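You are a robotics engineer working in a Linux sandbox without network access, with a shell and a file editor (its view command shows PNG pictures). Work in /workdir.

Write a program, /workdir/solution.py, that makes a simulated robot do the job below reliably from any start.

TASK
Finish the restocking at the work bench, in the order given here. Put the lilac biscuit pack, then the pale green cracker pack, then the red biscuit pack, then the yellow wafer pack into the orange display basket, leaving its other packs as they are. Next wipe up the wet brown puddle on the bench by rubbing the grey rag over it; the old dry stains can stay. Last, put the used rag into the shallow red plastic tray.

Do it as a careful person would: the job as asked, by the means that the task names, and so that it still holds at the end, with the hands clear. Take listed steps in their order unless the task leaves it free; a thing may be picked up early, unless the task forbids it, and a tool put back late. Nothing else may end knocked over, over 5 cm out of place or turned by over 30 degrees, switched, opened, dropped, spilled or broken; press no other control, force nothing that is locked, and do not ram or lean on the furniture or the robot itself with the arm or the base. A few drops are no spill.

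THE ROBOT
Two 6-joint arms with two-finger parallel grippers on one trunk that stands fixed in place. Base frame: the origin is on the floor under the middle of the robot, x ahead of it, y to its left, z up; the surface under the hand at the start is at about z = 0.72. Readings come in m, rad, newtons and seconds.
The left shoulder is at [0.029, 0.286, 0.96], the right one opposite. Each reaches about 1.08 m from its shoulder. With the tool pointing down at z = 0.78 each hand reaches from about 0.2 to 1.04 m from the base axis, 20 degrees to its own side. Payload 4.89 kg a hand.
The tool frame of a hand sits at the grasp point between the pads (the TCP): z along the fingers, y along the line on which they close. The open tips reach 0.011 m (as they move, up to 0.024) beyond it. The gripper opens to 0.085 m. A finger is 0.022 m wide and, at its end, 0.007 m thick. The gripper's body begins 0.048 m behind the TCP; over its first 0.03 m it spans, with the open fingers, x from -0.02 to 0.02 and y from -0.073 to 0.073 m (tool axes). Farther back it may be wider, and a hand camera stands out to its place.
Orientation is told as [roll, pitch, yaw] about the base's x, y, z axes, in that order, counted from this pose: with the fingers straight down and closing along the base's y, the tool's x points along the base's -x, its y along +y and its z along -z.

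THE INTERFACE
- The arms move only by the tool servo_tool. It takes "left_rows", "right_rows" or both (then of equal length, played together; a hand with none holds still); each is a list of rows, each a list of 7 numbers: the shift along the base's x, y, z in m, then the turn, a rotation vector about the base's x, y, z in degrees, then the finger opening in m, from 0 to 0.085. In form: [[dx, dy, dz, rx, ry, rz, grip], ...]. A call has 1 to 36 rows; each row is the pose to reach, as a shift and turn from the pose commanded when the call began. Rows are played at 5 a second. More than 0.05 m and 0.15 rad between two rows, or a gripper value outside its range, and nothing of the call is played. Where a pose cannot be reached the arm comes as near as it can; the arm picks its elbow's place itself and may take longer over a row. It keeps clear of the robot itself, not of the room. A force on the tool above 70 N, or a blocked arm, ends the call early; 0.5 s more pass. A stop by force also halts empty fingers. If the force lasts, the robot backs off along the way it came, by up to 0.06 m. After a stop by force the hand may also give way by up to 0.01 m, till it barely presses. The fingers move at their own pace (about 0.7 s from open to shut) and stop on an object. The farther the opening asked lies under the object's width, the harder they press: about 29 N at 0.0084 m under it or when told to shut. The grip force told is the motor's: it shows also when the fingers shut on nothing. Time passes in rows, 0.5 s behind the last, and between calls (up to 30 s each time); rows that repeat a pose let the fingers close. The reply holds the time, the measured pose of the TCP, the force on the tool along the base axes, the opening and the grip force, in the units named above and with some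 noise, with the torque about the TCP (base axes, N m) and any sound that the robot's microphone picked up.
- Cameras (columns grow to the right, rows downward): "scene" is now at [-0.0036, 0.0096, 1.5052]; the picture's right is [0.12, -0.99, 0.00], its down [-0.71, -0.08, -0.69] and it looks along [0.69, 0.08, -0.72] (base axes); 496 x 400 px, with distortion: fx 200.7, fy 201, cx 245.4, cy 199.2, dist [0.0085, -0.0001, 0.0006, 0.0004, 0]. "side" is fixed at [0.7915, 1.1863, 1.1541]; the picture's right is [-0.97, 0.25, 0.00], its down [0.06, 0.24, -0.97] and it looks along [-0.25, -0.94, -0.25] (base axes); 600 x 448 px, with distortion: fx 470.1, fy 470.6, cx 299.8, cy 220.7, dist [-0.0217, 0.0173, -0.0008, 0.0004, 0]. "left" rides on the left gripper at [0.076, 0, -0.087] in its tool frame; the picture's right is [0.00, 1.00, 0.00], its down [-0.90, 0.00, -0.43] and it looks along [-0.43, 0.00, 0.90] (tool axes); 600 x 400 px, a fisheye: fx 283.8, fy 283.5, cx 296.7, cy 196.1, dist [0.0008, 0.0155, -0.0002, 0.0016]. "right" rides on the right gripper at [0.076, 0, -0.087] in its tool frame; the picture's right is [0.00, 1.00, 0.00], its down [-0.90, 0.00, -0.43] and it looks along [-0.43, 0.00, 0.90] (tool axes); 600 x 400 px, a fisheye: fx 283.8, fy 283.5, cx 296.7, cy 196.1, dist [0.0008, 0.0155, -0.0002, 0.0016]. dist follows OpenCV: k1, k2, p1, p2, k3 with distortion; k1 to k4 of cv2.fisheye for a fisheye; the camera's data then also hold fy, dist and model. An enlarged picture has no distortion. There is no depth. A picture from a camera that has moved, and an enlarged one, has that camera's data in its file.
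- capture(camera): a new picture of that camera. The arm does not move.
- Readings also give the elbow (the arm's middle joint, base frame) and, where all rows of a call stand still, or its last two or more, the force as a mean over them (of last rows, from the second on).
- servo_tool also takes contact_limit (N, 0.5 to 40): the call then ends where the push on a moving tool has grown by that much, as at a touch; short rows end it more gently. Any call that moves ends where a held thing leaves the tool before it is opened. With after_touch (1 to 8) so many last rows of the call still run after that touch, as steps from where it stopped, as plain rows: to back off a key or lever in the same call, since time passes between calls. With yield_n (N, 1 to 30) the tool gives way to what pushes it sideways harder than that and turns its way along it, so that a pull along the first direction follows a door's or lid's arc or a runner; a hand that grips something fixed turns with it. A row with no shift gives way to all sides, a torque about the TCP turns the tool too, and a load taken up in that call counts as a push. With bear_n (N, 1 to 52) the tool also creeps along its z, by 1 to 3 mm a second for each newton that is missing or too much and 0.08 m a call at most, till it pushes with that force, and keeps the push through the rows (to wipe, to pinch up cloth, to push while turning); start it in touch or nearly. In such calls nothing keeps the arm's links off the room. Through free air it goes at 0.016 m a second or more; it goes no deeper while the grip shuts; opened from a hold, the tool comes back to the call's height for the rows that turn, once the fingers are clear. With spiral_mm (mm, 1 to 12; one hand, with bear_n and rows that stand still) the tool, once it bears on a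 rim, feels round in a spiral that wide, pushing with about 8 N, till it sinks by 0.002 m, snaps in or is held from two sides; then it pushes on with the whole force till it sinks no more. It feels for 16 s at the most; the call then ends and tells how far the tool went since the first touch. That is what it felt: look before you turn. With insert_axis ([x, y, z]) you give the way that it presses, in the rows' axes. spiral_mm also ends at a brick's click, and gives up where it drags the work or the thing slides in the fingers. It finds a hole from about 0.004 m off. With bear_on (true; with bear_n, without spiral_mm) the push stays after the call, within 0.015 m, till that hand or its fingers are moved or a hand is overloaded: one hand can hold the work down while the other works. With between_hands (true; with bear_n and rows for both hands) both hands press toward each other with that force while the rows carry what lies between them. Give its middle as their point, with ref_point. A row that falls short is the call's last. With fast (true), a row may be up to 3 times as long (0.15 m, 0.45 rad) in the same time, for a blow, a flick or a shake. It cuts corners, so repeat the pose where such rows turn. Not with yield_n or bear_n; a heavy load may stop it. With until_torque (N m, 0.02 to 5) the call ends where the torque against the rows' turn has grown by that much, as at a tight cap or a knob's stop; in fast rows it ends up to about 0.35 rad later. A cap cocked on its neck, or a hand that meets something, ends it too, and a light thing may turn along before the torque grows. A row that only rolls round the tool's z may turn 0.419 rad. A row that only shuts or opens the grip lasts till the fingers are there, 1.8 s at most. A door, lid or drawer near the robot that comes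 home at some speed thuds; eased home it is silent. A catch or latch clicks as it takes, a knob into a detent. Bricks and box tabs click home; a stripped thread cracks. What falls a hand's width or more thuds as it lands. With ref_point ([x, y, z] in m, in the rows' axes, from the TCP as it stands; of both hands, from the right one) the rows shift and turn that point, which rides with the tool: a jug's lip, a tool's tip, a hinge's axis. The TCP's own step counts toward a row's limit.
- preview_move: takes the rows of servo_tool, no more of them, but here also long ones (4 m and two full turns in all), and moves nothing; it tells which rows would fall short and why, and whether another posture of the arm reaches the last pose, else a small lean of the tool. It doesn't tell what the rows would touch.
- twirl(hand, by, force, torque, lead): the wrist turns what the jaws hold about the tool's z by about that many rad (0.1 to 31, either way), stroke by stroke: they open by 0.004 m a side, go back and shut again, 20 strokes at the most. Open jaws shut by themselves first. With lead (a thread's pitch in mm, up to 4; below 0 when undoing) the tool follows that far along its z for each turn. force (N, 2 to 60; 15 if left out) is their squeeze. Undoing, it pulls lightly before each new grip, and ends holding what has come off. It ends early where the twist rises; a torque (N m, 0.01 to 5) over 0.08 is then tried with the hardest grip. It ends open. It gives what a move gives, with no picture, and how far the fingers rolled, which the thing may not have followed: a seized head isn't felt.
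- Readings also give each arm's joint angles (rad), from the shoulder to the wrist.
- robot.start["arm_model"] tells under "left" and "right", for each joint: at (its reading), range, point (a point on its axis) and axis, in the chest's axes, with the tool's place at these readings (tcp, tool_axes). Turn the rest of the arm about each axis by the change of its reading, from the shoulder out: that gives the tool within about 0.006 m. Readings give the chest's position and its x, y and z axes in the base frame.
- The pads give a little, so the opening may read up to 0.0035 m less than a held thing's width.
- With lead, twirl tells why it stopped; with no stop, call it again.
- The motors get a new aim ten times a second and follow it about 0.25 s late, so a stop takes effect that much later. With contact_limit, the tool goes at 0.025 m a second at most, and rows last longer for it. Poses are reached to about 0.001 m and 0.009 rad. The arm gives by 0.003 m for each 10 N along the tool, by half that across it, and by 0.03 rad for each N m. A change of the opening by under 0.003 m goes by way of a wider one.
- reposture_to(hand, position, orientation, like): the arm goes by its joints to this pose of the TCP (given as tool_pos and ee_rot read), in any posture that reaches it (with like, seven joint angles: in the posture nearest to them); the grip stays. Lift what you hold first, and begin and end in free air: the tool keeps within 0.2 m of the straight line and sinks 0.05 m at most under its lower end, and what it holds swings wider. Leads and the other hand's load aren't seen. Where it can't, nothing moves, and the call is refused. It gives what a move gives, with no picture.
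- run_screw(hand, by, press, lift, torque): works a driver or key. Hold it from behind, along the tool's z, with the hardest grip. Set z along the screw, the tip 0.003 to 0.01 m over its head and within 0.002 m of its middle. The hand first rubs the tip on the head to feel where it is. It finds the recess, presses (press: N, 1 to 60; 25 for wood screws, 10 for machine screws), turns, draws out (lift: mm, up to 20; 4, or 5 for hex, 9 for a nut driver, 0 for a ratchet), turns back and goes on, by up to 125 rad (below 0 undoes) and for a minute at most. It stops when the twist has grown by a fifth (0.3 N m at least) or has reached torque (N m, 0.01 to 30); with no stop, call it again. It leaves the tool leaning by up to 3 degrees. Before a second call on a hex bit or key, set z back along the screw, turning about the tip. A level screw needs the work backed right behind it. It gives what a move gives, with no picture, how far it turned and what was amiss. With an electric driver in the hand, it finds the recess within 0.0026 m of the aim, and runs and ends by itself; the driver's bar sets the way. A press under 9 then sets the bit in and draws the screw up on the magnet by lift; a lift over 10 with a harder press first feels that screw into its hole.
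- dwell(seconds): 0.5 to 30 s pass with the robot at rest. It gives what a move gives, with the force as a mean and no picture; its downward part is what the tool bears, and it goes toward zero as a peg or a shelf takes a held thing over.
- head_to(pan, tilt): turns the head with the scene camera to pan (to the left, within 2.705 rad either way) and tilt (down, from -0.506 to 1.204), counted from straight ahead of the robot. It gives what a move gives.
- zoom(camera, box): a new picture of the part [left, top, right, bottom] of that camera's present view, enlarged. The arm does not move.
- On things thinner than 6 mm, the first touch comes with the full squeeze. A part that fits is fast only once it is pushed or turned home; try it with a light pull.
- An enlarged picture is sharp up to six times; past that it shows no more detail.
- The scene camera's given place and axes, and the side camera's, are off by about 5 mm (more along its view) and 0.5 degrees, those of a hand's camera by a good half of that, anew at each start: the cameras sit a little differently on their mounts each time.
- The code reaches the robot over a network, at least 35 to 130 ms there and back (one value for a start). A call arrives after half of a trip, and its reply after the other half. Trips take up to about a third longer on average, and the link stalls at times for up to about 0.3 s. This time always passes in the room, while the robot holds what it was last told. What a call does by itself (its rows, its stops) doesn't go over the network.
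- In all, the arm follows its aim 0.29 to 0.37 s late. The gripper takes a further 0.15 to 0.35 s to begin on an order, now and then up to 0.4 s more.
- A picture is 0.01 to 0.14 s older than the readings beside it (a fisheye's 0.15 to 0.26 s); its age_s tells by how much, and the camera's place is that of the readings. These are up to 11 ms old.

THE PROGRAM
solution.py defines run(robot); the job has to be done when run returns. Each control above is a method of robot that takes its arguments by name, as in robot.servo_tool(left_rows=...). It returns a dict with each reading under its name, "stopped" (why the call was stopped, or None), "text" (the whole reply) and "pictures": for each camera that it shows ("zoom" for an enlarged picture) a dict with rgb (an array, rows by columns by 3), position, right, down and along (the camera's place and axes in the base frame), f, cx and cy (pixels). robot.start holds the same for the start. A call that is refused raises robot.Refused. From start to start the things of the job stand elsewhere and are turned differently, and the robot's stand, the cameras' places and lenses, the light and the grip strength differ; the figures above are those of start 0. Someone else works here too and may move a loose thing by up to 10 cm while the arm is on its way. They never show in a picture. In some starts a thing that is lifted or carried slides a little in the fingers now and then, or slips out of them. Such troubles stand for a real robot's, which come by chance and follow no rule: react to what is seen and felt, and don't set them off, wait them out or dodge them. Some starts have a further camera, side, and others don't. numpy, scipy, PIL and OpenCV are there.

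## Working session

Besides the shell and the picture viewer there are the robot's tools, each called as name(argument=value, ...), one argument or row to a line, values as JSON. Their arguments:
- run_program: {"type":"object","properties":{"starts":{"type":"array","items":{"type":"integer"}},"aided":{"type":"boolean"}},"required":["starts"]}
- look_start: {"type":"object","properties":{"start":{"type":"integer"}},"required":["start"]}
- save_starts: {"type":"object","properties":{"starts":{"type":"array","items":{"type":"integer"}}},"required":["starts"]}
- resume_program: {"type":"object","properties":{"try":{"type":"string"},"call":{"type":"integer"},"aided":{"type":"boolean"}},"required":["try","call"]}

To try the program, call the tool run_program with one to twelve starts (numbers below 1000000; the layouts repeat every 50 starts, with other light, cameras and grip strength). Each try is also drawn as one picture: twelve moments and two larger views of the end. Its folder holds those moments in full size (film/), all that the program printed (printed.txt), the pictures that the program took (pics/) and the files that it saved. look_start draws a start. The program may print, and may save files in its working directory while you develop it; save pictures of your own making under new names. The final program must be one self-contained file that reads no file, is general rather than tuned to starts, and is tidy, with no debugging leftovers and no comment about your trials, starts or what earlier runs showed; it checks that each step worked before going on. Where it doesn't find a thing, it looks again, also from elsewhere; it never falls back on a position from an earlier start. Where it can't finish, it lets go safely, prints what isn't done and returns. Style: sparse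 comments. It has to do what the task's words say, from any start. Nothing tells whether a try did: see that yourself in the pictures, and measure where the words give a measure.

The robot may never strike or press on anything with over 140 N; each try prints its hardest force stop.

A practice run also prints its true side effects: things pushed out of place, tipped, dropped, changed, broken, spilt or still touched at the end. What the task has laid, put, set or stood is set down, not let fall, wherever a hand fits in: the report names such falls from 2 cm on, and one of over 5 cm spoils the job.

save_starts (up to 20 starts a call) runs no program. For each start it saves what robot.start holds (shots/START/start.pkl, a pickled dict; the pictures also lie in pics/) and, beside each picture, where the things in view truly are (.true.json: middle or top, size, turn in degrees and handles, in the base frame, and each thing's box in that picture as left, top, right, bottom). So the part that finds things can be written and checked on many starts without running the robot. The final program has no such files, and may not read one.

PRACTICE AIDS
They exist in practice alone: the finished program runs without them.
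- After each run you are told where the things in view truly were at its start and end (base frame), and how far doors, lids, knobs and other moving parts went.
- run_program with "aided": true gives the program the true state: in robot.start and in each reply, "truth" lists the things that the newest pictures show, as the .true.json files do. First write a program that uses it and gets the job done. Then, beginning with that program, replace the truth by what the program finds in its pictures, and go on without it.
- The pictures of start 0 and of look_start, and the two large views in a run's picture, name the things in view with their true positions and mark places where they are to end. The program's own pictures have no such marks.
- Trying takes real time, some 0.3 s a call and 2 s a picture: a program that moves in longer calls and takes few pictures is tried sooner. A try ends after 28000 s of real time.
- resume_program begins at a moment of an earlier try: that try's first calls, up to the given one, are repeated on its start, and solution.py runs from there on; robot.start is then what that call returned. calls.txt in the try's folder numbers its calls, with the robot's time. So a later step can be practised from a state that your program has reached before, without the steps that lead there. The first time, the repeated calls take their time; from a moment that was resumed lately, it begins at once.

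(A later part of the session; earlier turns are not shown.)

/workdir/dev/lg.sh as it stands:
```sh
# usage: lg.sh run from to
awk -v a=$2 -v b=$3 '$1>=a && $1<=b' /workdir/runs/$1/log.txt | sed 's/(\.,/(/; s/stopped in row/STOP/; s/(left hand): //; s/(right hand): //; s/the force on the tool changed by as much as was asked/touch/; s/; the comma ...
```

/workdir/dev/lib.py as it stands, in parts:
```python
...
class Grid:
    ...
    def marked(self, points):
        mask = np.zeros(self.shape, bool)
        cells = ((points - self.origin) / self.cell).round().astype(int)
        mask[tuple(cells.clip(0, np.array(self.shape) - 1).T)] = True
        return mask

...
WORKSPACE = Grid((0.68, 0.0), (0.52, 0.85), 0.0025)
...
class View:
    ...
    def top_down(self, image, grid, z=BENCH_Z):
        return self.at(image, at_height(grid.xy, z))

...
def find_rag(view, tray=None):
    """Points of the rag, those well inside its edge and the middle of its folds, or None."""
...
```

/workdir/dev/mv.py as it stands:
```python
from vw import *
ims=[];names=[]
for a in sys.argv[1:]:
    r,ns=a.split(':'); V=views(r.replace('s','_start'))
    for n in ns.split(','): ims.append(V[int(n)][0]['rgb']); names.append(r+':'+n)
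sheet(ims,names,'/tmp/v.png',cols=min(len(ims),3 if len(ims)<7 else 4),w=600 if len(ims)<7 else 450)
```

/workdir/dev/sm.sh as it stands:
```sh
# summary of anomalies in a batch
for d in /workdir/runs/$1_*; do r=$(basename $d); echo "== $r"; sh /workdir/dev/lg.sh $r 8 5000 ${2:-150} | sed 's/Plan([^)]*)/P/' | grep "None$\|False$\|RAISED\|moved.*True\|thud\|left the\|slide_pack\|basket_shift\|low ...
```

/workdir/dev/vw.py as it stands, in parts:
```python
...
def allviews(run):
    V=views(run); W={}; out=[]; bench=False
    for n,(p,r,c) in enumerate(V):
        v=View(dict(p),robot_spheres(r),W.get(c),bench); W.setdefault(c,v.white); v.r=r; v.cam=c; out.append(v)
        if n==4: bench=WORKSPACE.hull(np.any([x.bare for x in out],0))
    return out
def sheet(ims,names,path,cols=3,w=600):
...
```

```bash
cd /workdir/dev && sh sm.sh 031 | grep -v "dark red"; sh lg.sh 031_start79 240 380 170
```

```text
== 031_start73
== 031_start74
 153.7 grip_in_hand (V20,yellow,(-0.4590,-0.0423),[0.982 0.134 0.962],[-0.087 -0.332 0.099]) -> None
 157.2 grip_in_hand (V21,yellow,(-0.4590,-0.0423),[0.970 0.136 0.965],[0.000 -0.314 -0.101]) -> None
== 031_start75
  20.5 find_on_bench (V0,lilac,0.7500,.,None) -> None
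  20.5 find_on_bench (V0,green,0.7500,.,None) -> None
  82.0   play left 24  [0.581 -0.283 0.961] [-0.005 0.246 1.132] err444 F [-0.4, 0.2, 1.4] w 0.0 28.4 heard: thud STOP 12 the held thing left the tool
  82.0 lay (green,P(0.2421,0.0016)) RAISED Lost()
 116.2 grip_in_hand (V15,green,(0.2539,-0.0005),[0.916 0.015 0.945],[-0.005 0.253 2.341]) -> None
 149.9 pick (red,P) -> None
 170.5   play left 26  [0.370 -0.153 0.961] [0.004 -0.323 -1.974] err619 F [1.2, -0.1, 0.1] w 0.0 28.3 STOP 10 the held thing left the tool
 170.5 lay (red,P(-0.3266,-0.0236)) RAISED Lost()
 203.6 basket_has_moved (V24,[0.961 -0.034 1.573]) -> True
 210.7 basket_shift (left) -> 0.0012
 368.7 find_rag (V40,[0.442 0.408 1.497]) -> None
== 031_start76
  40.3 pick (lilac,P) -> None
== 031_start77
  49.3   play left 24  [0.774 -0.061 0.954] [0.006 -0.218 0.445] err157 F [-0.1, 0.6, 0.5] w 0.0 20.8 heard: thud STOP 15 the held thing left the tool
  49.3 lay (lilac,P(-0.2126,-0.0041)) RAISED Lost()
  95.1 slide_pack (lilac) -> True
 116.0   play left 22  [0.753 -0.067 0.962] [-0.002 -0.208 0.416] err180 F [-1.2, -1.0, 1.6] w 0.0 22.1 heard: thud STOP 13 the held thing left the to
 116.0 lay (lilac,P(-0.2021,-0.0069)) RAISED Lost()
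 217.8   play left 27  [0.469 -0.351 0.961] [-0.009 0.309 0.808] err647 F [-0.2, 0.8, 0.6] w 0.0 20.9 STOP 10 the held thing left the tool
 217.8 lay (red,P(0.3205,0.0181)) RAISED Lost()
== 031_start78
  83.3   play left 25  [0.853 0.050 0.955] [0.097 -0.243 -0.487] err106 F [0.5, -0.2, 0.0] w 0.016 0.2 heard: thud STOP 22 the held thing left the too
  83.3 lay (green,P(-0.2699,-0.0118)) RAISED Lost()
 130.1 slide_pack (green) -> True
 157.1   play left 17  [0.754 0.028 0.962] [0.035 -0.185 -0.285] err212 F [-0.9, -0.2, 0.3] w 0.0 32.6 STOP 11 the held thing left the tool
 157.1 lay (green,P(-0.1643,-0.0044)) RAISED Lost()
 193.2 basket_has_moved (V20,[0.961 -0.033 1.559]) -> True
 200.1 basket_shift (left) -> 0.0015
== 031_start79
 277.7 find_rag (V33,[0.450 0.411 1.633]) -> None
 304.8 find_rag (V38,[0.450 0.411 1.633]) -> None
 324.2 find_rag (V41,[0.450 0.411 1.633]) -> None
 341.4 find_rag (V44,[0.450 0.411 1.633]) -> None
 369.6 take_rag (left) RAISED Unfinished('the rag could not be picked up')
 369.6 stow_rag (.) RAISED Unfinished('the rag could not be picked up')
== 031_start80
== 031_start81
  19.5 find_on_bench (V0,red,0.7500,.,None) -> None
  19.5 find_on_bench (V1,red,0.7500,.,None) -> None
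== 031_start82
  19.8 find_on_bench (V0,red,0.7500,.,None) -> None
  19.8 find_on_bench (V1,red,0.7500,.,None) -> None
  83.5 basket_has_moved (V12,[0.961 -0.034 1.563]) -> True
  86.9 basket_shift (left) -> 0.0019
== 031_start83
  20.2 find_on_bench (V0,red,0.7500,.,None) -> None
  43.1 pick (lilac,P) -> None
 138.7   play left 28  [0.529 -0.158 0.957] [0.000 0.181 1.164] err452 F [0.1, -0.1, 0.8] w 0.0 27.8 heard: thud STOP 16 the held thing left the tool
 138.7 lay (red,P(0.1797,-0.0005)) RAISED Lost()
 172.3 basket_has_moved (V20,[0.911 -0.030 1.571]) -> True
 178.3 basket_shift (left) -> 0.0213
 187.5 basket_has_moved (V22,[0.933 -0.030 1.566]) -> True
 194.7 basket_shift (left) -> 0.0013
== 031_start86
  98.4 grip_in_hand (V14,green,(-0.2520,-0.0137),[0.930 0.095 0.946],[-0.089 -0.255 0.344]) -> None
 112.1 shows_at (V15,green,[0.992 0.081 0.323],0.7395) -> False
 243.7   play left 30 {'bear_n': 8} [0.558 0.042 0.759] [-0.002 0.003 0.056] err3 F [-2.1, -0.3, 7.7] w 0.0125 21.1
 246.5   play left 10  [0.560 0.044 0.961] [0.001 0.001 0.057] err4 F [0.3, 0.6, -0.2] w 0.0125 20.9
 249.5   play left 11  [0.578 0.337 0.965] [0.001 0.001 0.057] err2 F [0.1, 0.4, -0.2] w 0.0125 20.7
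 249.5 rub (left,arr(673, 2)) -> None
 250.9 wipe (.) -> None
 253.6   play left 7  [0.453 0.411 0.963] [0.004 -0.003 0.063] err2 F [0.2, -0.8, -1.1] w 0.0125 21.0
 253.6 find_on_bench (V30,dark red,0.4000) -> ([0.453 0.410 1.631],0.7200,0.8217,2.1749)
 257.7   play left 15  [0.453 0.411 0.911] [-0.003 0.000 1.627] err1 F [0.4, 0.1, -0.2] w 0.0113 17.1
 260.7   play left 11  [0.453 0.411 0.795] [-0.004 0.000 1.632] err1 F [-0.3, 0.6, 0.4] w 0.0113 16.3
 263.2   play left 10 {'contact_limit': 3} [0.453 0.410 0.766] [-0.004 0.002 1.630] err13 F [0.6, 0.1, 1.7] w 0.0113 15.9 STOP 9 touch
 265.1   play left 2  [0.453 0.410 0.766] [-0.004 0.000 1.630] err1 F [-0.5, 0.0, 1.0] w 0.0514 0.0
 267.7   play left 9  [0.452 0.409 0.851] [-0.004 0.000 1.630] err1 F [0.7, 0.2, -0.8] w 0.0514 0.0
 269.8   play left 7  [0.452 0.411 0.993] [-0.006 0.000 1.630] err2 F [0.0, -0.2, -0.4] w 0.0852 0.0
 269.8 lay_rag (left) -> None
 269.8 find_on_bench (V31,dark red,0.5500) -> ([0.450 0.411 1.633],0.7200,0.9792,2.5370)
 269.8 find_rag (V31,[0.450 0.411 1.633]) -> (arr(3179, 2),arr(1457, 2),[0.908 0.604])
 274.7   play left 17  [0.864 0.592 1.002] [0.000 0.155 0.000] err4 F [-0.3, 0.8, 1.1] w 0.0852 0.0
 274.7 find_on_bench (V32,dark red,0.5500) -> None
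 274.7 find_rag (V32,[0.450 0.411 1.633]) -> (arr(1651, 2),arr(319, 2),[0.827 0.612])
 277.7   play left 8  [0.834 0.613 0.859] [0.002 -0.003 0.002] err2 F [-0.5, 0.3, 0.7] w 0.0852 0.1
 277.7 find_rag (V33,[0.450 0.411 1.633]) -> None
 280.0   play left 5  [0.831 0.613 0.791] [0.002 -0.002 0.002] err2 F [-0.1, -0.1, 0.3] w 0.0852 0.1
 282.9   play left 11 {'contact_limit': 6} [0.833 0.614 0.746] [0.002 -0.002 0.002] err2 F [-0.3, -0.8, -0.4] w 0.0852 0.1
 282.9 bared_share (V34,arr(1651, 2)) -> 0.0000
 286.3   play left 7  [0.833 0.615 0.752] [0.002 -0.002 0.002] err1 F [-0.1, -0.4, 0.3] w 0.0 21.7
 288.4   play left 2  [0.833 0.615 0.752] [0.002 -0.002 0.002] err0 F [-0.8, -0.1, 0.0] w 0.0849 0.1
 291.4   play left 11  [0.827 0.609 1.005] [0.003 0.152 0.002] err3 F [0.0, -0.5, 0.5] w 0.0849 0.0
 291.4 find_on_bench (V35,dark red,0.5500) -> None
 291.4 find_rag (V35,[0.450 0.411 1.633]) -> (arr(1519, 2),arr(250, 2),[0.815 0.616])
 295.5   play left 14  [0.819 0.620 0.857] [0.000 -0.003 0.796] err4 F [-0.6, -0.6, -0.4] w 0.0849 0.0
 295.5 find_rag (V36,[0.450 0.411 1.633]) -> (arr(1358, 2),arr(280, 2),[0.724 0.621])
 299.5   play left 14  [0.812 0.614 1.004] [-0.004 0.153 0.000] err3 F [-0.4, 0.7, -1.2] w 0.0849 0.0
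 299.5 find_on_bench (V37,dark red,0.5500) -> None
 299.5 find_rag (V37,[0.450 0.411 1.633]) -> (arr(1126, 2),arr(185, 2),[0.811 0.620])
 304.8   play left 20  [0.813 0.614 0.861] [0.004 -0.005 1.604] err2 F [0.2, 0.8, 0.3] w 0.0849 0.0
 304.8 find_rag (V38,[0.450 0.411 1.633]) -> None
 306.9   play left 5  [0.813 0.616 0.788] [0.004 -0.005 1.604] err2 F [0.5, 0.0, -0.2] w 0.0849 0.0
 309.6   play left 10 {'contact_limit': 6} [0.813 0.616 0.747] [0.004 -0.004 1.604] err2 F [-0.5, 0.2, 0.3] w 0.0849 0.0
 309.6 bared_share (V39,arr(1126, 2)) -> 0.0000
 313.0   play left 7  [0.813 0.616 0.750] [0.004 -0.005 1.604] err2 F [0.0, 0.3, 0.6] w 0.0001 19.8
 315.0   play left 2  [0.813 0.616 0.750] [0.004 -0.005 1.604] err0 F [0.1, -0.6, -0.3] w 0.0849 0.0
 320.3   play left 23  [0.810 0.618 1.006] [-0.003 0.148 0.000] err3 F [0.2, 0.5, -0.4] w 0.0849 0.1
 320.3 find_on_bench (V40,dark red,0.5500) -> None
 320.3 find_rag (V40,[0.450 0.411 1.633]) -> (arr(1195, 2),arr(229, 2),[0.817 0.614])
 324.2   play left 13  [0.817 0.616 0.859] [0.000 0.007 -0.740] err2 F [-0.8, 0.2, 0.2] w 0.0849 0.0
 324.2 find_rag (V41,[0.450 0.411 1.633]) -> None
 326.3   play left 5  [0.819 0.615 0.790] [0.000 0.007 -0.740] err1 F [0.2, -0.4, -0.1] w 0.0849 0.0
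 329.3   play left 11 {'contact_limit': 6} [0.817 0.614 0.745] [0.000 0.007 -0.740] err2 F [0.3, -0.5, -1.1] w 0.0849 0.1
 329.3 bared_share (V42,arr(1195, 2)) -> 0.0000
 332.4   play left 7  [0.817 0.614 0.750] [0.000 0.007 -0.740] err0 F [0.2, -0.7, 0.0] w 0.0 19.0
 334.6   play left 2  [0.817 0.614 0.750] [0.000 0.007 -0.740] err0 F [0.4, 0.4, 0.6] w 0.0854 0.2
 338.6   play left 16  [0.817 0.614 1.003] [-0.002 0.148 -0.007] err1 F [0.1, -0.4, 0.2] w 0.0854 0.0
 338.6 find_on_bench (V43,dark red,0.5500) -> None
 338.6 find_rag (V43,[0.450 0.411 1.633]) -> (arr(1485, 2),arr(246, 2),[0.821 0.611])
 341.4   play left 8  [0.828 0.614 0.861] [0.000 -0.002 0.059] err1 F [0.0, -0.2, -0.2] w 0.0854 0.1
 341.4 find_rag (V44,[0.450 0.411 1.633]) -> None
 343.5   play left 5  [0.827 0.615 0.790] [0.000 -0.002 0.059] err0 F [0.2, -0.3, 0.3] w 0.0854 0.1
 346.5   play left 11 {'contact_limit': 6} [0.827 0.616 0.745] [0.000 -0.002 0.059] err1 F [-0.1, 0.4, -0.1] w 0.0854 0.1
 346.5 bared_share (V45,arr(1485, 2)) -> 0.0000
 349.8   play left 7  [0.828 0.616 0.750] [0.000 -0.002 0.059] err1 F [-0.3, 0.5, -0.1] w 0.0001 21.7
 352.0   play left 2  [0.828 0.616 0.750] [0.000 -0.002 0.059] err0 F [0.1, -0.2, -0.6] w 0.0853 0.1
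 355.0   play left 11  [0.820 0.610 1.006] [0.003 0.152 0.002] err2 F [-0.4, -0.2, 0.0] w 0.0853 0.0
 355.0 find_on_bench (V46,dark red,0.5500) -> None
 355.0 find_rag (V46,[0.450 0.411 1.633]) -> (arr(1433, 2),arr(207, 2),[0.807 0.619])
 359.0   play left 14  [0.805 0.626 0.858] [0.000 -0.002 0.857] err2 F [-0.7, 0.5, -0.3] w 0.0853 0.1
 359.0 find_rag (V47,[0.450 0.411 1.633]) -> (arr(1420, 2),arr(227, 2),[0.718 0.622])
 361.1   play left 5  [0.806 0.625 0.791] [0.000 -0.002 0.857] err2 F [0.1, 0.4, 0.2] w 0.0853 0.2
 364.1   play left 11 {'contact_limit': 6} [0.804 0.624 0.744] [0.000 -0.002 0.857] err2 F [0.6, 0.6, -0.9] w 0.0853 0.1
 364.1 bared_share (V48,arr(1420, 2)) -> 0.0000
 367.4   play left 7  [0.805 0.625 0.749] [0.000 -0.002 0.857] err1 F [-0.3, -0.1, -0.3] w 0.0 22.5
 369.6   play left 2  [0.805 0.625 0.749] [0.000 -0.002 0.857] err0 F [0.6, -0.6, -0.9] w 0.085 0.0
 369.6 take_rag (left) RAISED Unfinished('the rag could not be picked up')
 369.6 stow_rag (.) RAISED Unfinished('the rag could not be picked up')
 372.6   play left 11  [0.805 0.625 0.945] [0.000 -0.002 0.857] err2 F [0.2, 1.3, -0.4] w 0.085 0.0
 376.0   play left 13  [0.471 0.559 1.070] [-0.003 0.002 0.002] err1 F [-0.1, 1.2, -0.1] w 0.085 0.1
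 376.0 let_go (.) -> None
 376.0 cpu 42.038636276999995 todo ['put the rag into the tray']
```

```bash
cd /workdir/dev && python3 mv.py 031s79:31,32,33,36 031s75:40,41; grep -n "def find_rag" -B32 -A62 p1_vision.py
```

```text
471-    # Near zero for any blend of the orange lattice and the bench under it.
472-    purple = view.rgb @ np.float32([1, -2, 1]) / (view.rgb.sum(2) + 0.05)
473-    inside = (np.abs(grid.xy) < [0.19, 0.14]).all(-1)
474-    stock, seen = inside.copy(), np.zeros_like(inside)
475-    # A standing pack hides the floor under it as well as a plane near its top.
476-    for z in (FLOOR_Z + 0.004, STOCK_Z - 0.018):
477-        points = at_height(to_world(basket, grid.xy), z)
478-        clear = (view.at(view.clear, points) > 0.99) & inside
479-        if not clear.any():
480-            continue
481-        tint = view.at(purple, points)
482-        foreign = grid.large((tint > np.percentile(blur(tint, 3)[clear], 40) + 0.065) & clear, 0.0002)
483-        foreign = grid.opened(ndimage.binary_fill_holes(grid.closed(foreign, 0.008)), 0.008)
484-        stock &= np.any([~clear] + [grid.hull(blob) for blob in grid.blobs(foreign, 0.001)], 0)
485-        seen |= clear
486-    return stock, seen
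487-
488-
489-def find_puddle(view):
490-    """Points of the wet puddle: the deepest brown patch that has bare bench round it."""
491-    grid = WORKSPACE
492-    brown = view.top_down(view.likeness("brown"), grid)
493-    bare, bench = view.bare, view.bench
494-    best, best_area = None, 0.0003
495-    for blob in grid.blobs(grid.closed((brown > 0.25) & bench, 0.005), 0.0005, 0.03):
496-        gap = grid.distance(blob)
497-        deep = grid.area(blob & (brown > 0.6))
498-        if bare[(gap > 0.008) & (gap < 0.02)].mean() > 0.6 and deep > best_area:
499-            best, best_area = blob, deep
500-    return None if best is None else grid.xy[ndimage.binary_fill_holes(best)]
501-
502-
503:def find_rag(view, tray=None):
504-    """Points of the rag, those well inside its edge and the middle of its folds, or None."""
505-    grid, z = WORKSPACE, BENCH_Z + 0.012
506-    bare, bench = view.bare, view.bench
507-    if not bare.any():
508-        return None
509-    value, sat = view.top_down(view.value, grid, z), view.top_down(view.sat, grid, z)
510-    neutral = (sat < 0.1) | (sat < 0.25) & (view.top_down(view.hue_near(45, 40), grid, z) > 0.5)
511-    size = int(0.3 / grid.cell)
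512-    light = (ndimage.uniform_filter(value * bare, size) + 0.01) \
513-        / (ndimage.uniform_filter(bare.astype(float), size) + 0.01)
514-    grey = grid.grown(bench, -0.006) & (value < 0.8 * light) & neutral
515-    if tray is not None:
516-        grey |= (outline_distance(TRAY, tray, grid.xy) < -0.004) & view.seen(grid, z) & (sat < 0.3)
517-    shade = np.log(value + 0.05)
518-    mottle = np.abs(blur(shade, 1.0) - blur(shade, 3.0))
519-    best, best_score = None, 0.0
520-    for blob in grid.blobs(grid.opened(grid.closed(grid.opened(grey, 0.004), 0.008), 0.014), 0.004, 0.09):
521-        core = grid.grown(ndimage.binary_fill_holes(blob), -0.018)
522-        # Shadows are smooth, cloth is not.
523-        score = ramp(np.median(mottle[core]), 0.008, 0.016) * grid.area(core) if core.any() else 0
524-        if score > best_score:
525-            best, best_score = (blob, core), score
526-    if best is None:
527-        return None
528-    blob, core = best
529-    return Rag(grid.xy[blob], grid.xy[core], np.average(grid.xy[core], 0, mottle[core] ** 2))
530-
531-
532-def bared_share(view, points):
533-    """How much of the place where the rag lay now shows as bare bench or tray."""
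534-    grid = Grid(points.mean(0), 0.25, WORKSPACE.cell)
535-    place = grid.grown(grid.closed(grid.marked(points), 0.005), -0.012) & view.seen(grid)
536-    bare = grid.opened(view.top_down(view.likeness("bench") + view.likeness(TRAY.colour), grid) > 0.5, 0.008)
537-    return (bare & place).sum() / max(place.sum(), 1)
538-
539-
540-def find_clutter(view):
541-    """Bulky things on the bench, which the hand has to keep off."""
542-    grid = WORKSPACE
543-    bulky = (view.top_down(view.sat, grid) > 0.2) & view.bench
544-    return grid.large(grid.opened(grid.closed(bulky, 0.005), 0.036), 0.008)
545-
546-
547-def brown_tint(view, grid):
548-    """How much browner than the bench round it each cell is, and which cells can be judged."""
549-    rgb = blur(view.top_down(view.rgb, grid), 0.0015 / grid.cell)
550-    tint = (rgb[..., 0] + rgb[..., 1] - 2 * rgb[..., 2]) / (rgb[..., 0] + rgb[..., 1] + 1e-3)
551-    seen = grid.grown(view.seen(grid), -0.006) & (rgb.max(2) > 0.4)
552-    plain = seen & (np.abs(tint) < 0.08)
553-    for limit in (0.025, 0.015):
554-        ground = blur(tint * plain, 0.025 / grid.cell) / (blur(plain, 0.025 / grid.cell) + 1e-4)
555-        plain = seen & (np.abs(tint - ground) < limit)
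556-    return tint - ground, seen
557-
558-
559-# ---------------------------------------------------------------- the arm's shape
560-
561-UPPER_ARM, FOREARM, WRIST_LINK, WRIST_OFFSET, HAND_LENGTH = 0.425, 0.392, 0.1, 0.134, 0.242
562-Posture = namedtuple("Posture", "heading stretch roll wrist knuckle forearm_end elbow across")
563-
564-
565-def shoulder(hand):
```

View /tmp/v.png

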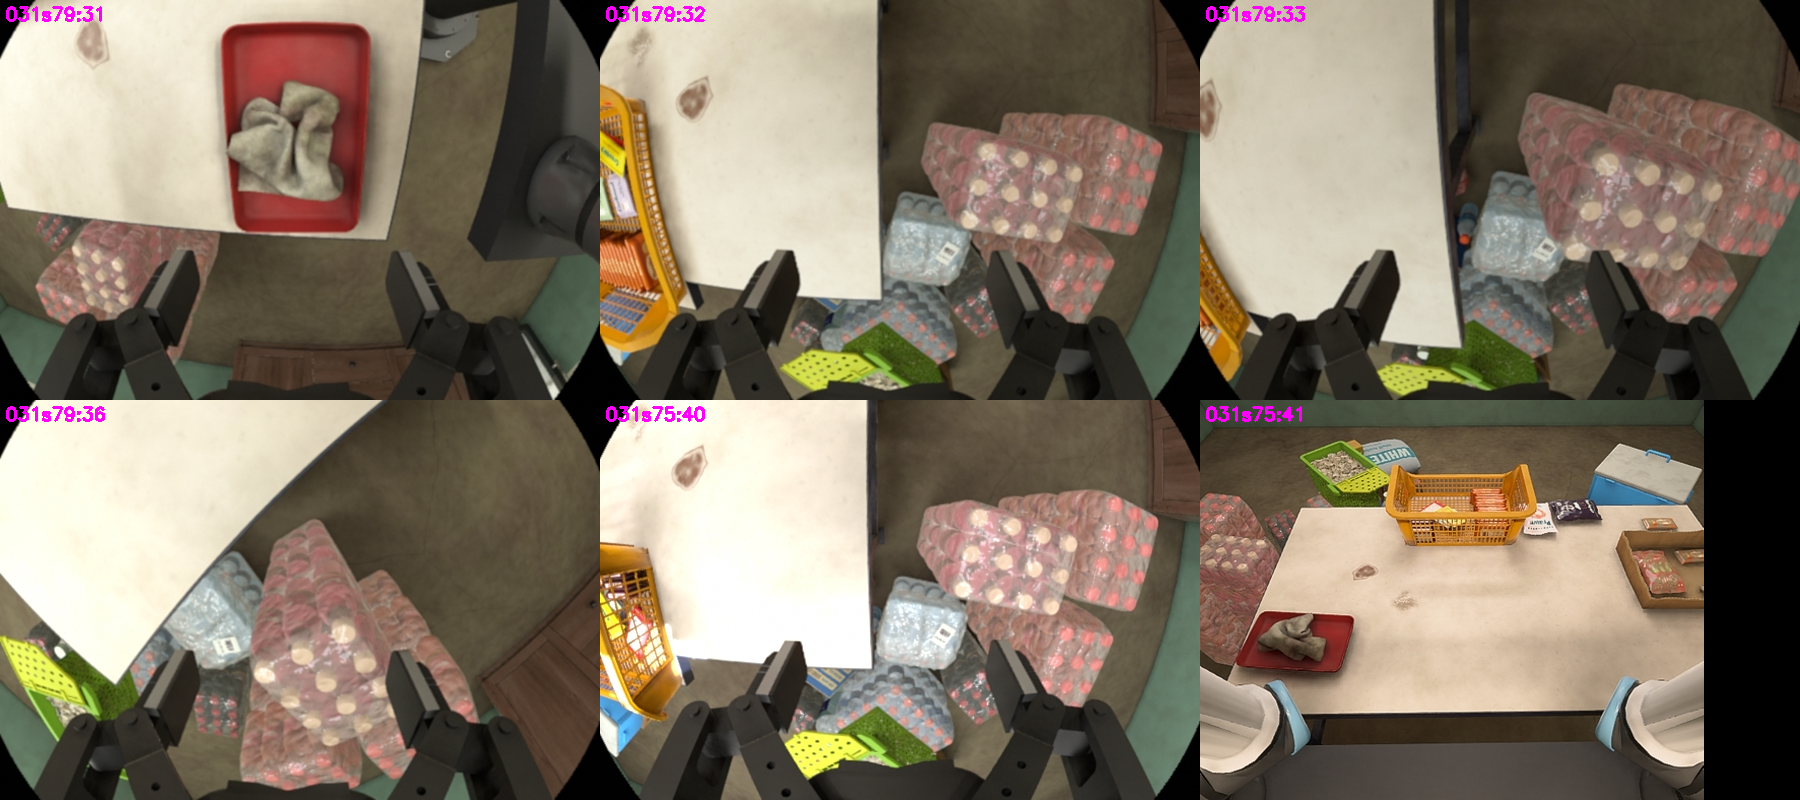

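```bash
cd /workdir/dev && sed -n 1,290p p1_vision.py; cat vw.py
```

```text
"""Put four packs into the display basket, wipe up the puddle, and lay the rag in the tray."""
import copy
from collections import namedtuple
from contextlib import suppress
from functools import cached_property

import cv2
import numpy as np
from scipy import ndimage
from scipy.spatial.transform import Rotation

Kind = namedtuple("Kind", "name colour length width height")
PACKS = (
    Kind("lilac biscuit pack", "lilac", 0.092, 0.068, 0.011),
    Kind("pale green cracker pack", "green", 0.092, 0.068, 0.011),
    Kind("red biscuit pack", "red", 0.120, 0.055, 0.013),
    Kind("yellow wafer pack", "yellow", 0.120, 0.055, 0.009),
)
TRAY = Kind("red tray", "dark red", 0.270, 0.170, 0.028)

BENCH_Z = 0.72
FLOOR_Z = BENCH_Z + 0.006
RIM_Z = BENCH_Z + 0.164
LIP_Z = BENCH_Z + 0.074
STOCK_Z = FLOOR_Z + 0.056
CLUTTER_Z = BENCH_Z + 0.09
# Basket frame: x along its length, y toward the high back wall.
RIM_SIDE, RIM_BACK, RIM_FRONT, RIM_CORNER = 0.23, 0.1925, 0.179, 0.062
FLARE = 0.22

SIDE = {"left": 1, "right": -1}
OPEN = 0.085
FINGER_HALF, FINGER_THICKNESS = 0.011, 0.007
EDGE_BIAS = np.array([0.0014, 0.0, 0.0008])  # the fingers' lit faces blend into a pale bench
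UP = np.array([0.0, 0.0, 1.0])


# ---------------------------------------------------------------- geometry

def wrap(angle, period=2 * np.pi):
    return (angle + period / 2) % period - period / 2


def unit(v):
    return v / (np.linalg.norm(v, axis=-1, keepdims=True) + 1e-12)


def ramp(x, zero, one):
    return np.clip((x - zero) / (one - zero), 0, 1)


def at_height(xy, z):
    xy = np.asarray(xy, float)[..., :2]
    return np.concatenate([xy, np.broadcast_to(z, xy.shape[:-1])[..., None]], -1)


def to_world(pose, xy):
    """Points given in the frame of a planar pose (x, y, yaw), or of each of many poses."""
    pose, xy = np.asarray(pose, float), np.asarray(xy, float)
    x, y, yaw = pose.T[..., None] if pose.ndim > 1 else pose
    c, s = np.cos(yaw), np.sin(yaw)
    return np.stack([x + c * xy[..., 0] - s * xy[..., 1], y + s * xy[..., 0] + c * xy[..., 1]], -1)


def to_local(pose, points):
    dx, dy = points[..., 0] - pose[0], points[..., 1] - pose[1]
    c, s = np.cos(pose[2]), np.sin(pose[2])
    return np.stack([c * dx + s * dy, c * dy - s * dx], -1)


def corner_distance(a, b):
    """Signed distance to the region where a <= 0 and b <= 0."""
    return np.hypot(np.maximum(a, 0), np.maximum(b, 0)) + np.minimum(np.maximum(a, b), 0)


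def half_size(kind):
    return np.array([kind.length, kind.width]) / 2


def outline_distance(kind, pose, points):
    local = np.abs(to_local(pose, points))
    return corner_distance(local[..., 0] - kind.length / 2, local[..., 1] - kind.width / 2)


def tray_push(tray, points):
    """Distance of points from the tray, and the directions that lead away from it."""
    gap = outline_distance(TRAY, tray, points)
    slope = [outline_distance(TRAY, tray, points + step) - gap for step in 0.001 * np.eye(2)]
    return gap, unit(np.stack(slope, -1))


def tool_axes(rpy):
    return Rotation.from_euler("xyz", rpy).as_matrix() * [-1, 1, -1]


def tip_reach(opening):
    """How far the finger tips stand beyond the TCP."""
    return np.sqrt(0.0572 ** 2 - (opening / 2 - 0.0055) ** 2) - 0.0326


def maximise(score, start, span, rounds=4, steps=7):
    """Coarse-to-fine grid search; score takes an array of trials."""
    best, span = np.array(start, float), np.array(span, float)
    offsets = np.stack(np.meshgrid(*[np.linspace(-1, 1, steps)] * len(best)), -1)
    offsets = offsets.reshape(-1, len(best))
    for _ in range(rounds):
        trials = best + offsets * span
        values = score(trials)
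        best, span = trials[values.argmax()], span * 0.45
    return best, float(values.max())


def sample(image, uv, border=cv2.BORDER_CONSTANT):
    count, channels = uv.size // 2, image.shape[2:]
    rows = np.zeros((count // 512 + 1, 512, 2), np.float32)
    rows.reshape(-1, 2)[:count] = uv.reshape(-1, 2)
    values = cv2.remap(np.asarray(image, np.float32), rows, None, cv2.INTER_LINEAR, borderMode=border)
    return values.reshape(-1, *channels)[:count].reshape(uv.shape[:-1] + channels)


def blur(image, sigma):
    return cv2.GaussianBlur(np.asarray(image, np.float32), (0, 0), sigma)


class Grid:
    """A top-down raster; rows run along x and columns along y."""

    def __init__(self, centre, half, cell):
        self.cell = cell
        self.origin = np.asarray(centre[:2], float) - half
        self.shape = tuple(int(2 * h / cell) + 1 for h in np.broadcast_to(half, 2))
        self.xy = self.origin + cell * np.moveaxis(np.indices(self.shape), 0, -1)

    def read(self, values, points):
        cells = (points[..., :2] - self.origin) / self.cell
        return sample(values, cells[..., ::-1], cv2.BORDER_REPLICATE)

    def marked(self, points):
        mask = np.zeros(self.shape, bool)
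        cells = ((points - self.origin) / self.cell).round().astype(int)
        mask[tuple(cells.clip(0, np.array(self.shape) - 1).T)] = True
        return mask

    def area(self, mask):
        return float(mask.sum()) * self.cell ** 2

    def distance(self, mask):
        """Signed distance to a mask, negative inside it."""
        outside, inside = (np.minimum(cv2.distanceTransform(m.astype(np.uint8), cv2.DIST_L2, 5), 1e4)
                           for m in (~mask, mask))
        return np.where(mask, 0.5 - inside, outside - 0.5) * self.cell

    def grown(self, mask, radius):
        return self.distance(mask) < radius

    def closed(self, mask, radius):
        return self.grown(self.grown(mask, radius), -radius)

    def opened(self, mask, radius):
        return self.grown(self.grown(mask, -radius), radius)

    def blobs(self, mask, least, most=np.inf):
        labels, _ = ndimage.label(mask)
        areas = np.bincount(labels.ravel()) * self.cell ** 2
        return [labels == i for i in np.argsort(-areas) if i and least <= areas[i] <= most]

    def large(self, mask, least):
        return np.any([np.zeros_like(mask), *self.blobs(mask, least)], 0)

    def hull(self, mask):
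        filled = np.zeros(self.shape, np.uint8)
        if mask.any():
            cv2.fillConvexPoly(filled, cv2.convexHull(cv2.findNonZero(mask.astype(np.uint8))), 1)
        return filled > 0

    def rectangle(self, mask):
        """Pose of the smallest rectangle round a mask, with yaw along its longer side."""
        (x, y), (a, b), angle = cv2.minAreaRect((self.xy[mask] * 1000).astype(np.float32))
        return np.array([x / 1000, y / 1000, np.radians(angle if a >= b else angle + 90)])


WORKSPACE = Grid((0.68, 0.0), (0.52, 0.85), 0.0025)
BASKET_FLOOR = Grid((0.0, 0.0), (0.24, 0.20), 0.002)


# ---------------------------------------------------------------- pictures

def project(picture, points):
    rays = points - picture["position"]
    x, y, z = (rays @ np.asarray(picture[axis]) for axis in ("right", "down", "along"))
    k, model = picture.get("dist"), picture.get("model")
    if model == "fisheye":
        radius = np.hypot(x, y) + 1e-12
        angle = np.arctan2(radius, z)
        a2 = np.minimum(angle ** 2, 2.0)
        scale = angle * (1 + a2 * (k[0] + a2 * (k[1] + a2 * (k[2] + a2 * k[3])))) / radius
        u, v = x * scale, y * scale
    else:
        u, v = x / np.maximum(z, 1e-3), y / np.maximum(z, 1e-3)
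        if k is not None:
            r2 = np.minimum(u * u + v * v, 4.0)
            scale = 1 + r2 * (k[0] + r2 * (k[1] + r2 * k[4])) + 2 * (k[2] * v + k[3] * u)
            u, v = u * scale + k[3] * r2, v * scale + k[2] * r2
    return np.stack([picture["f"] * u + picture["cx"],
                     picture.get("fy", picture["f"]) * v + picture["cy"]], -1)


class View:
    """A picture whose colours are taken relative to the bench top's, with the robot masked out."""

    def __init__(self, picture, robot_spheres, white=None, known_bench=False):
        self.picture, self.known_bench = picture, known_bench
        raw = picture["rgb"].astype(np.float32)
        self.clear = self._clear_of(robot_spheres) & (raw.max(2) > 8)
        spots = at_height(Grid((0.56, 0.0), (0.26, 0.5), 0.01).xy, BENCH_Z)
        colours = self.at(raw, spots)[self.at(self.clear, spots) > 0.99]
        if white is None:
            pale = colours[(colours.min(1) > 0.6 * colours.max(1)) & (colours.max(1) > 90)]
            white = np.median(pale if len(pale) > 30 else raw.reshape(-1, 3), 0) + 1e-3
        levels = colours / white
        levels = levels[(levels.min(1) > 0.93 * levels.max(1)) & (levels.min(1) > 0.6)]
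        self.white = white * (np.median(levels) if len(levels) > 200 else 1)
        rgb, clipped = raw / self.white, raw > 252
        # A clipped channel is taken to be at least as bright as the others.
        least = np.where(clipped, rgb.max(2, keepdims=True), rgb).min(2, keepdims=True)
        self.rgb = blur(np.where(clipped, np.maximum(rgb, least), rgb), 0.7)
        self.glare = clipped[..., 0] & clipped[..., 1]
        hue, self.sat, self.value = cv2.split(cv2.cvtColor(self.rgb, cv2.COLOR_RGB2HSV))
        self.hue = np.where(hue > 300, hue - 360, hue)

    def _clear_of(self, spheres):
        picture = self.picture
        hidden = np.zeros(picture["rgb"].shape[:2], np.uint8)
        turns = np.linspace(0, 2 * np.pi, 16, endpoint=False)[:, None]
        for *centre, radius in spheres:
            ray = centre - np.asarray(picture["position"])
            if ray @ picture["along"] > 1.5 * radius:
                a = unit(np.cross(ray, picture["down"]))
                ring = centre + radius * (np.cos(turns) * a + np.sin(turns) * unit(np.cross(ray, a)))
                cv2.fillConvexPoly(hidden, project(picture, ring).clip(-2e4, 2e4).astype(np.int32), 1)
        return hidden == 0

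    def at(self, image, points):
        return sample(image, project(self.picture, points))

    def top_down(self, image, grid, z=BENCH_Z):
        return self.at(image, at_height(grid.xy, z))

    def seen(self, grid, z=BENCH_Z):
        return self.top_down(self.clear, grid, z) > 0.99

    def hue_near(self, middle, half, fade=4):
        return ramp(np.abs(self.hue - middle), half + fade, half)

    def likeness(self, colour, in_shade=False):
        """How much each pixel looks like a colour, from 0 to 1."""
        sat, value = self.sat, self.value * (2 if in_shade else 1)
        if colour == "lilac":
            return self.hue_near(248, 32, 15) * ramp(sat, 0.05, 0.115) * ramp(sat, 0.45, 0.35) \
                * ramp(value, 0.4, 0.55)
        if colour == "green":
            return self.hue_near(135, 35, 20) * ramp(sat, 0.04, 0.11) * ramp(sat, 0.36, 0.28) \
                * ramp(value, 0.35, 0.5)
        if colour == "red":
            return self.hue_near(-3, 14) * ramp(sat, 0.12, 0.4) * ramp(value, 0.35, 0.5)
        if colour == "dark red":
            return self.hue_near(-4, 16) * ramp(sat, 0.15, 0.5) * ramp(value, 0.15, 0.25)
        if colour == "yellow":
            return self.hue_near(61, 11) * ramp(sat, 0.12, 0.5) * ramp(value, 0.45, 0.6)
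        if colour == "orange":
            return self.hue_near(39, 8) * ramp(sat, 0.25, 0.6) * ramp(value, 0.25, 0.4)
        if colour == "brown":
            return self.hue_near(31, 8) * ramp(sat, 0.1, 0.45) * ramp(value, 0.25, 0.35)
        return ramp(sat, 0.16, 0.1) * ramp(value, 0.62, 0.78)

    @cached_property
    def bare(self):
        """The part of the workspace where bare bench top shows."""
        pale = (self.top_down(self.likeness("bench"), WORKSPACE) > 0.5) & self.seen(WORKSPACE)
        return WORKSPACE.large(WORKSPACE.opened(pale, 0.008), 0.03)

    @cached_property
    def bench(self):
        """The bench top in view, with all that lies on it."""
        return WORKSPACE.hull(self.bare | self.known_bench) & self.seen(WORKSPACE)


def mount_error(view, tcp, axes, opening):
    """Offset of a hand camera in tool axes, told by where its open fingers show, and the fit."""
    tip, inner, step = tip_reach(opening), opening / 2, 0.0007
import sys,pickle,numpy as np,cv2
from lib import *
from PIL import Image
def views(run):
    out=[]
    for p,r,c in pickle.load(open(f'/workdir/runs/{run}/views.pkl','rb')): out.append((p,r,c))
    return out
def mk(v):
    p,r,c=v; return View(dict(p),robot_spheres(r))
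def allviews(run):
    V=views(run); W={}; out=[]; bench=False
    for n,(p,r,c) in enumerate(V):
        v=View(dict(p),robot_spheres(r),W.get(c),bench); W.setdefault(c,v.white); v.r=r; v.cam=c; out.append(v)
        if n==4: bench=WORKSPACE.hull(np.any([x.bare for x in out],0))
    return out
def sheet(ims,names,path,cols=3,w=600):
    o=[]
    for im,n in zip(ims,names):
        im=np.ascontiguousarray(im); h=int(w*2/3)
        s=min(w/im.shape[1],h/im.shape[0]); im=cv2.resize(im,None,fx=s,fy=s,interpolation=cv2.INTER_AREA if s<1 else cv2.INTER_CUBIC)
        t=np.zeros((h,w,3),np.uint8); t[:im.shape[0],:im.shape[1]]=im[:h,:w]
        cv2.putText(t,str(n),(5,20),0,0.6,(255,0,255),2); o.append(t)
    while len(o)%cols: o.append(o[0]*0)
    Image.fromarray(np.vstack([np.hstack(o[i:i+cols]) for i in range(0,len(o),cols)])).save(path)
if __name__=='__main__':
    V=views(sys.argv[1]); ns=[int(a) for a in sys.argv[2:]] or range(len(V))
    sheet([V[n][0]['rgb'] for n in ns],ns,'/tmp/v.png',cols=min(len(ns),3 if len(ns)<10 else 5),w=600 if len(ns)<10 else 380)
```

```bash
cd /workdir/dev && cat > bm.py <<'E'
# top-down views with the bare (green) and bench (blue) outlines and the rag found (magenta)
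from vw import *
ims=[];names=[]
def outline(im,m,c):
    cs,_=cv2.findContours(m.astype(np.uint8),cv2.RETR_LIST,cv2.CHAIN_APPROX_NONE); cv2.drawContours(im,cs,-1,c,2)
for a in sys.argv[1:]:
    r,ns=a.split(':'); V=allviews(r.replace('s','_start'))
    for n in map(int,ns.split(',')):
        v=V[n]; im=np.ascontiguousarray(v.top_down(v.picture['rgb'],WORKSPACE).astype(np.uint8))
        outline(im,v.bench,(0,0,255)); outline(im,v.bare,(0,200,0))
        if v.known_bench is not False: outline(im,v.known_bench,(0,255,255))
        g=find_rag(v)
        if g is not None: outline(im,WORKSPACE.marked(g.points),(255,0,255))
        ims.append(im[::-1,::-1]); names.append(f'{r}:{n}')
sheet(ims,names,'/tmp/v.png',cols=3,w=640)
E
python3 bm.py 031s79:0,1,3,4,31,32 031s75:0,4,39
```

```text
(no output)
```

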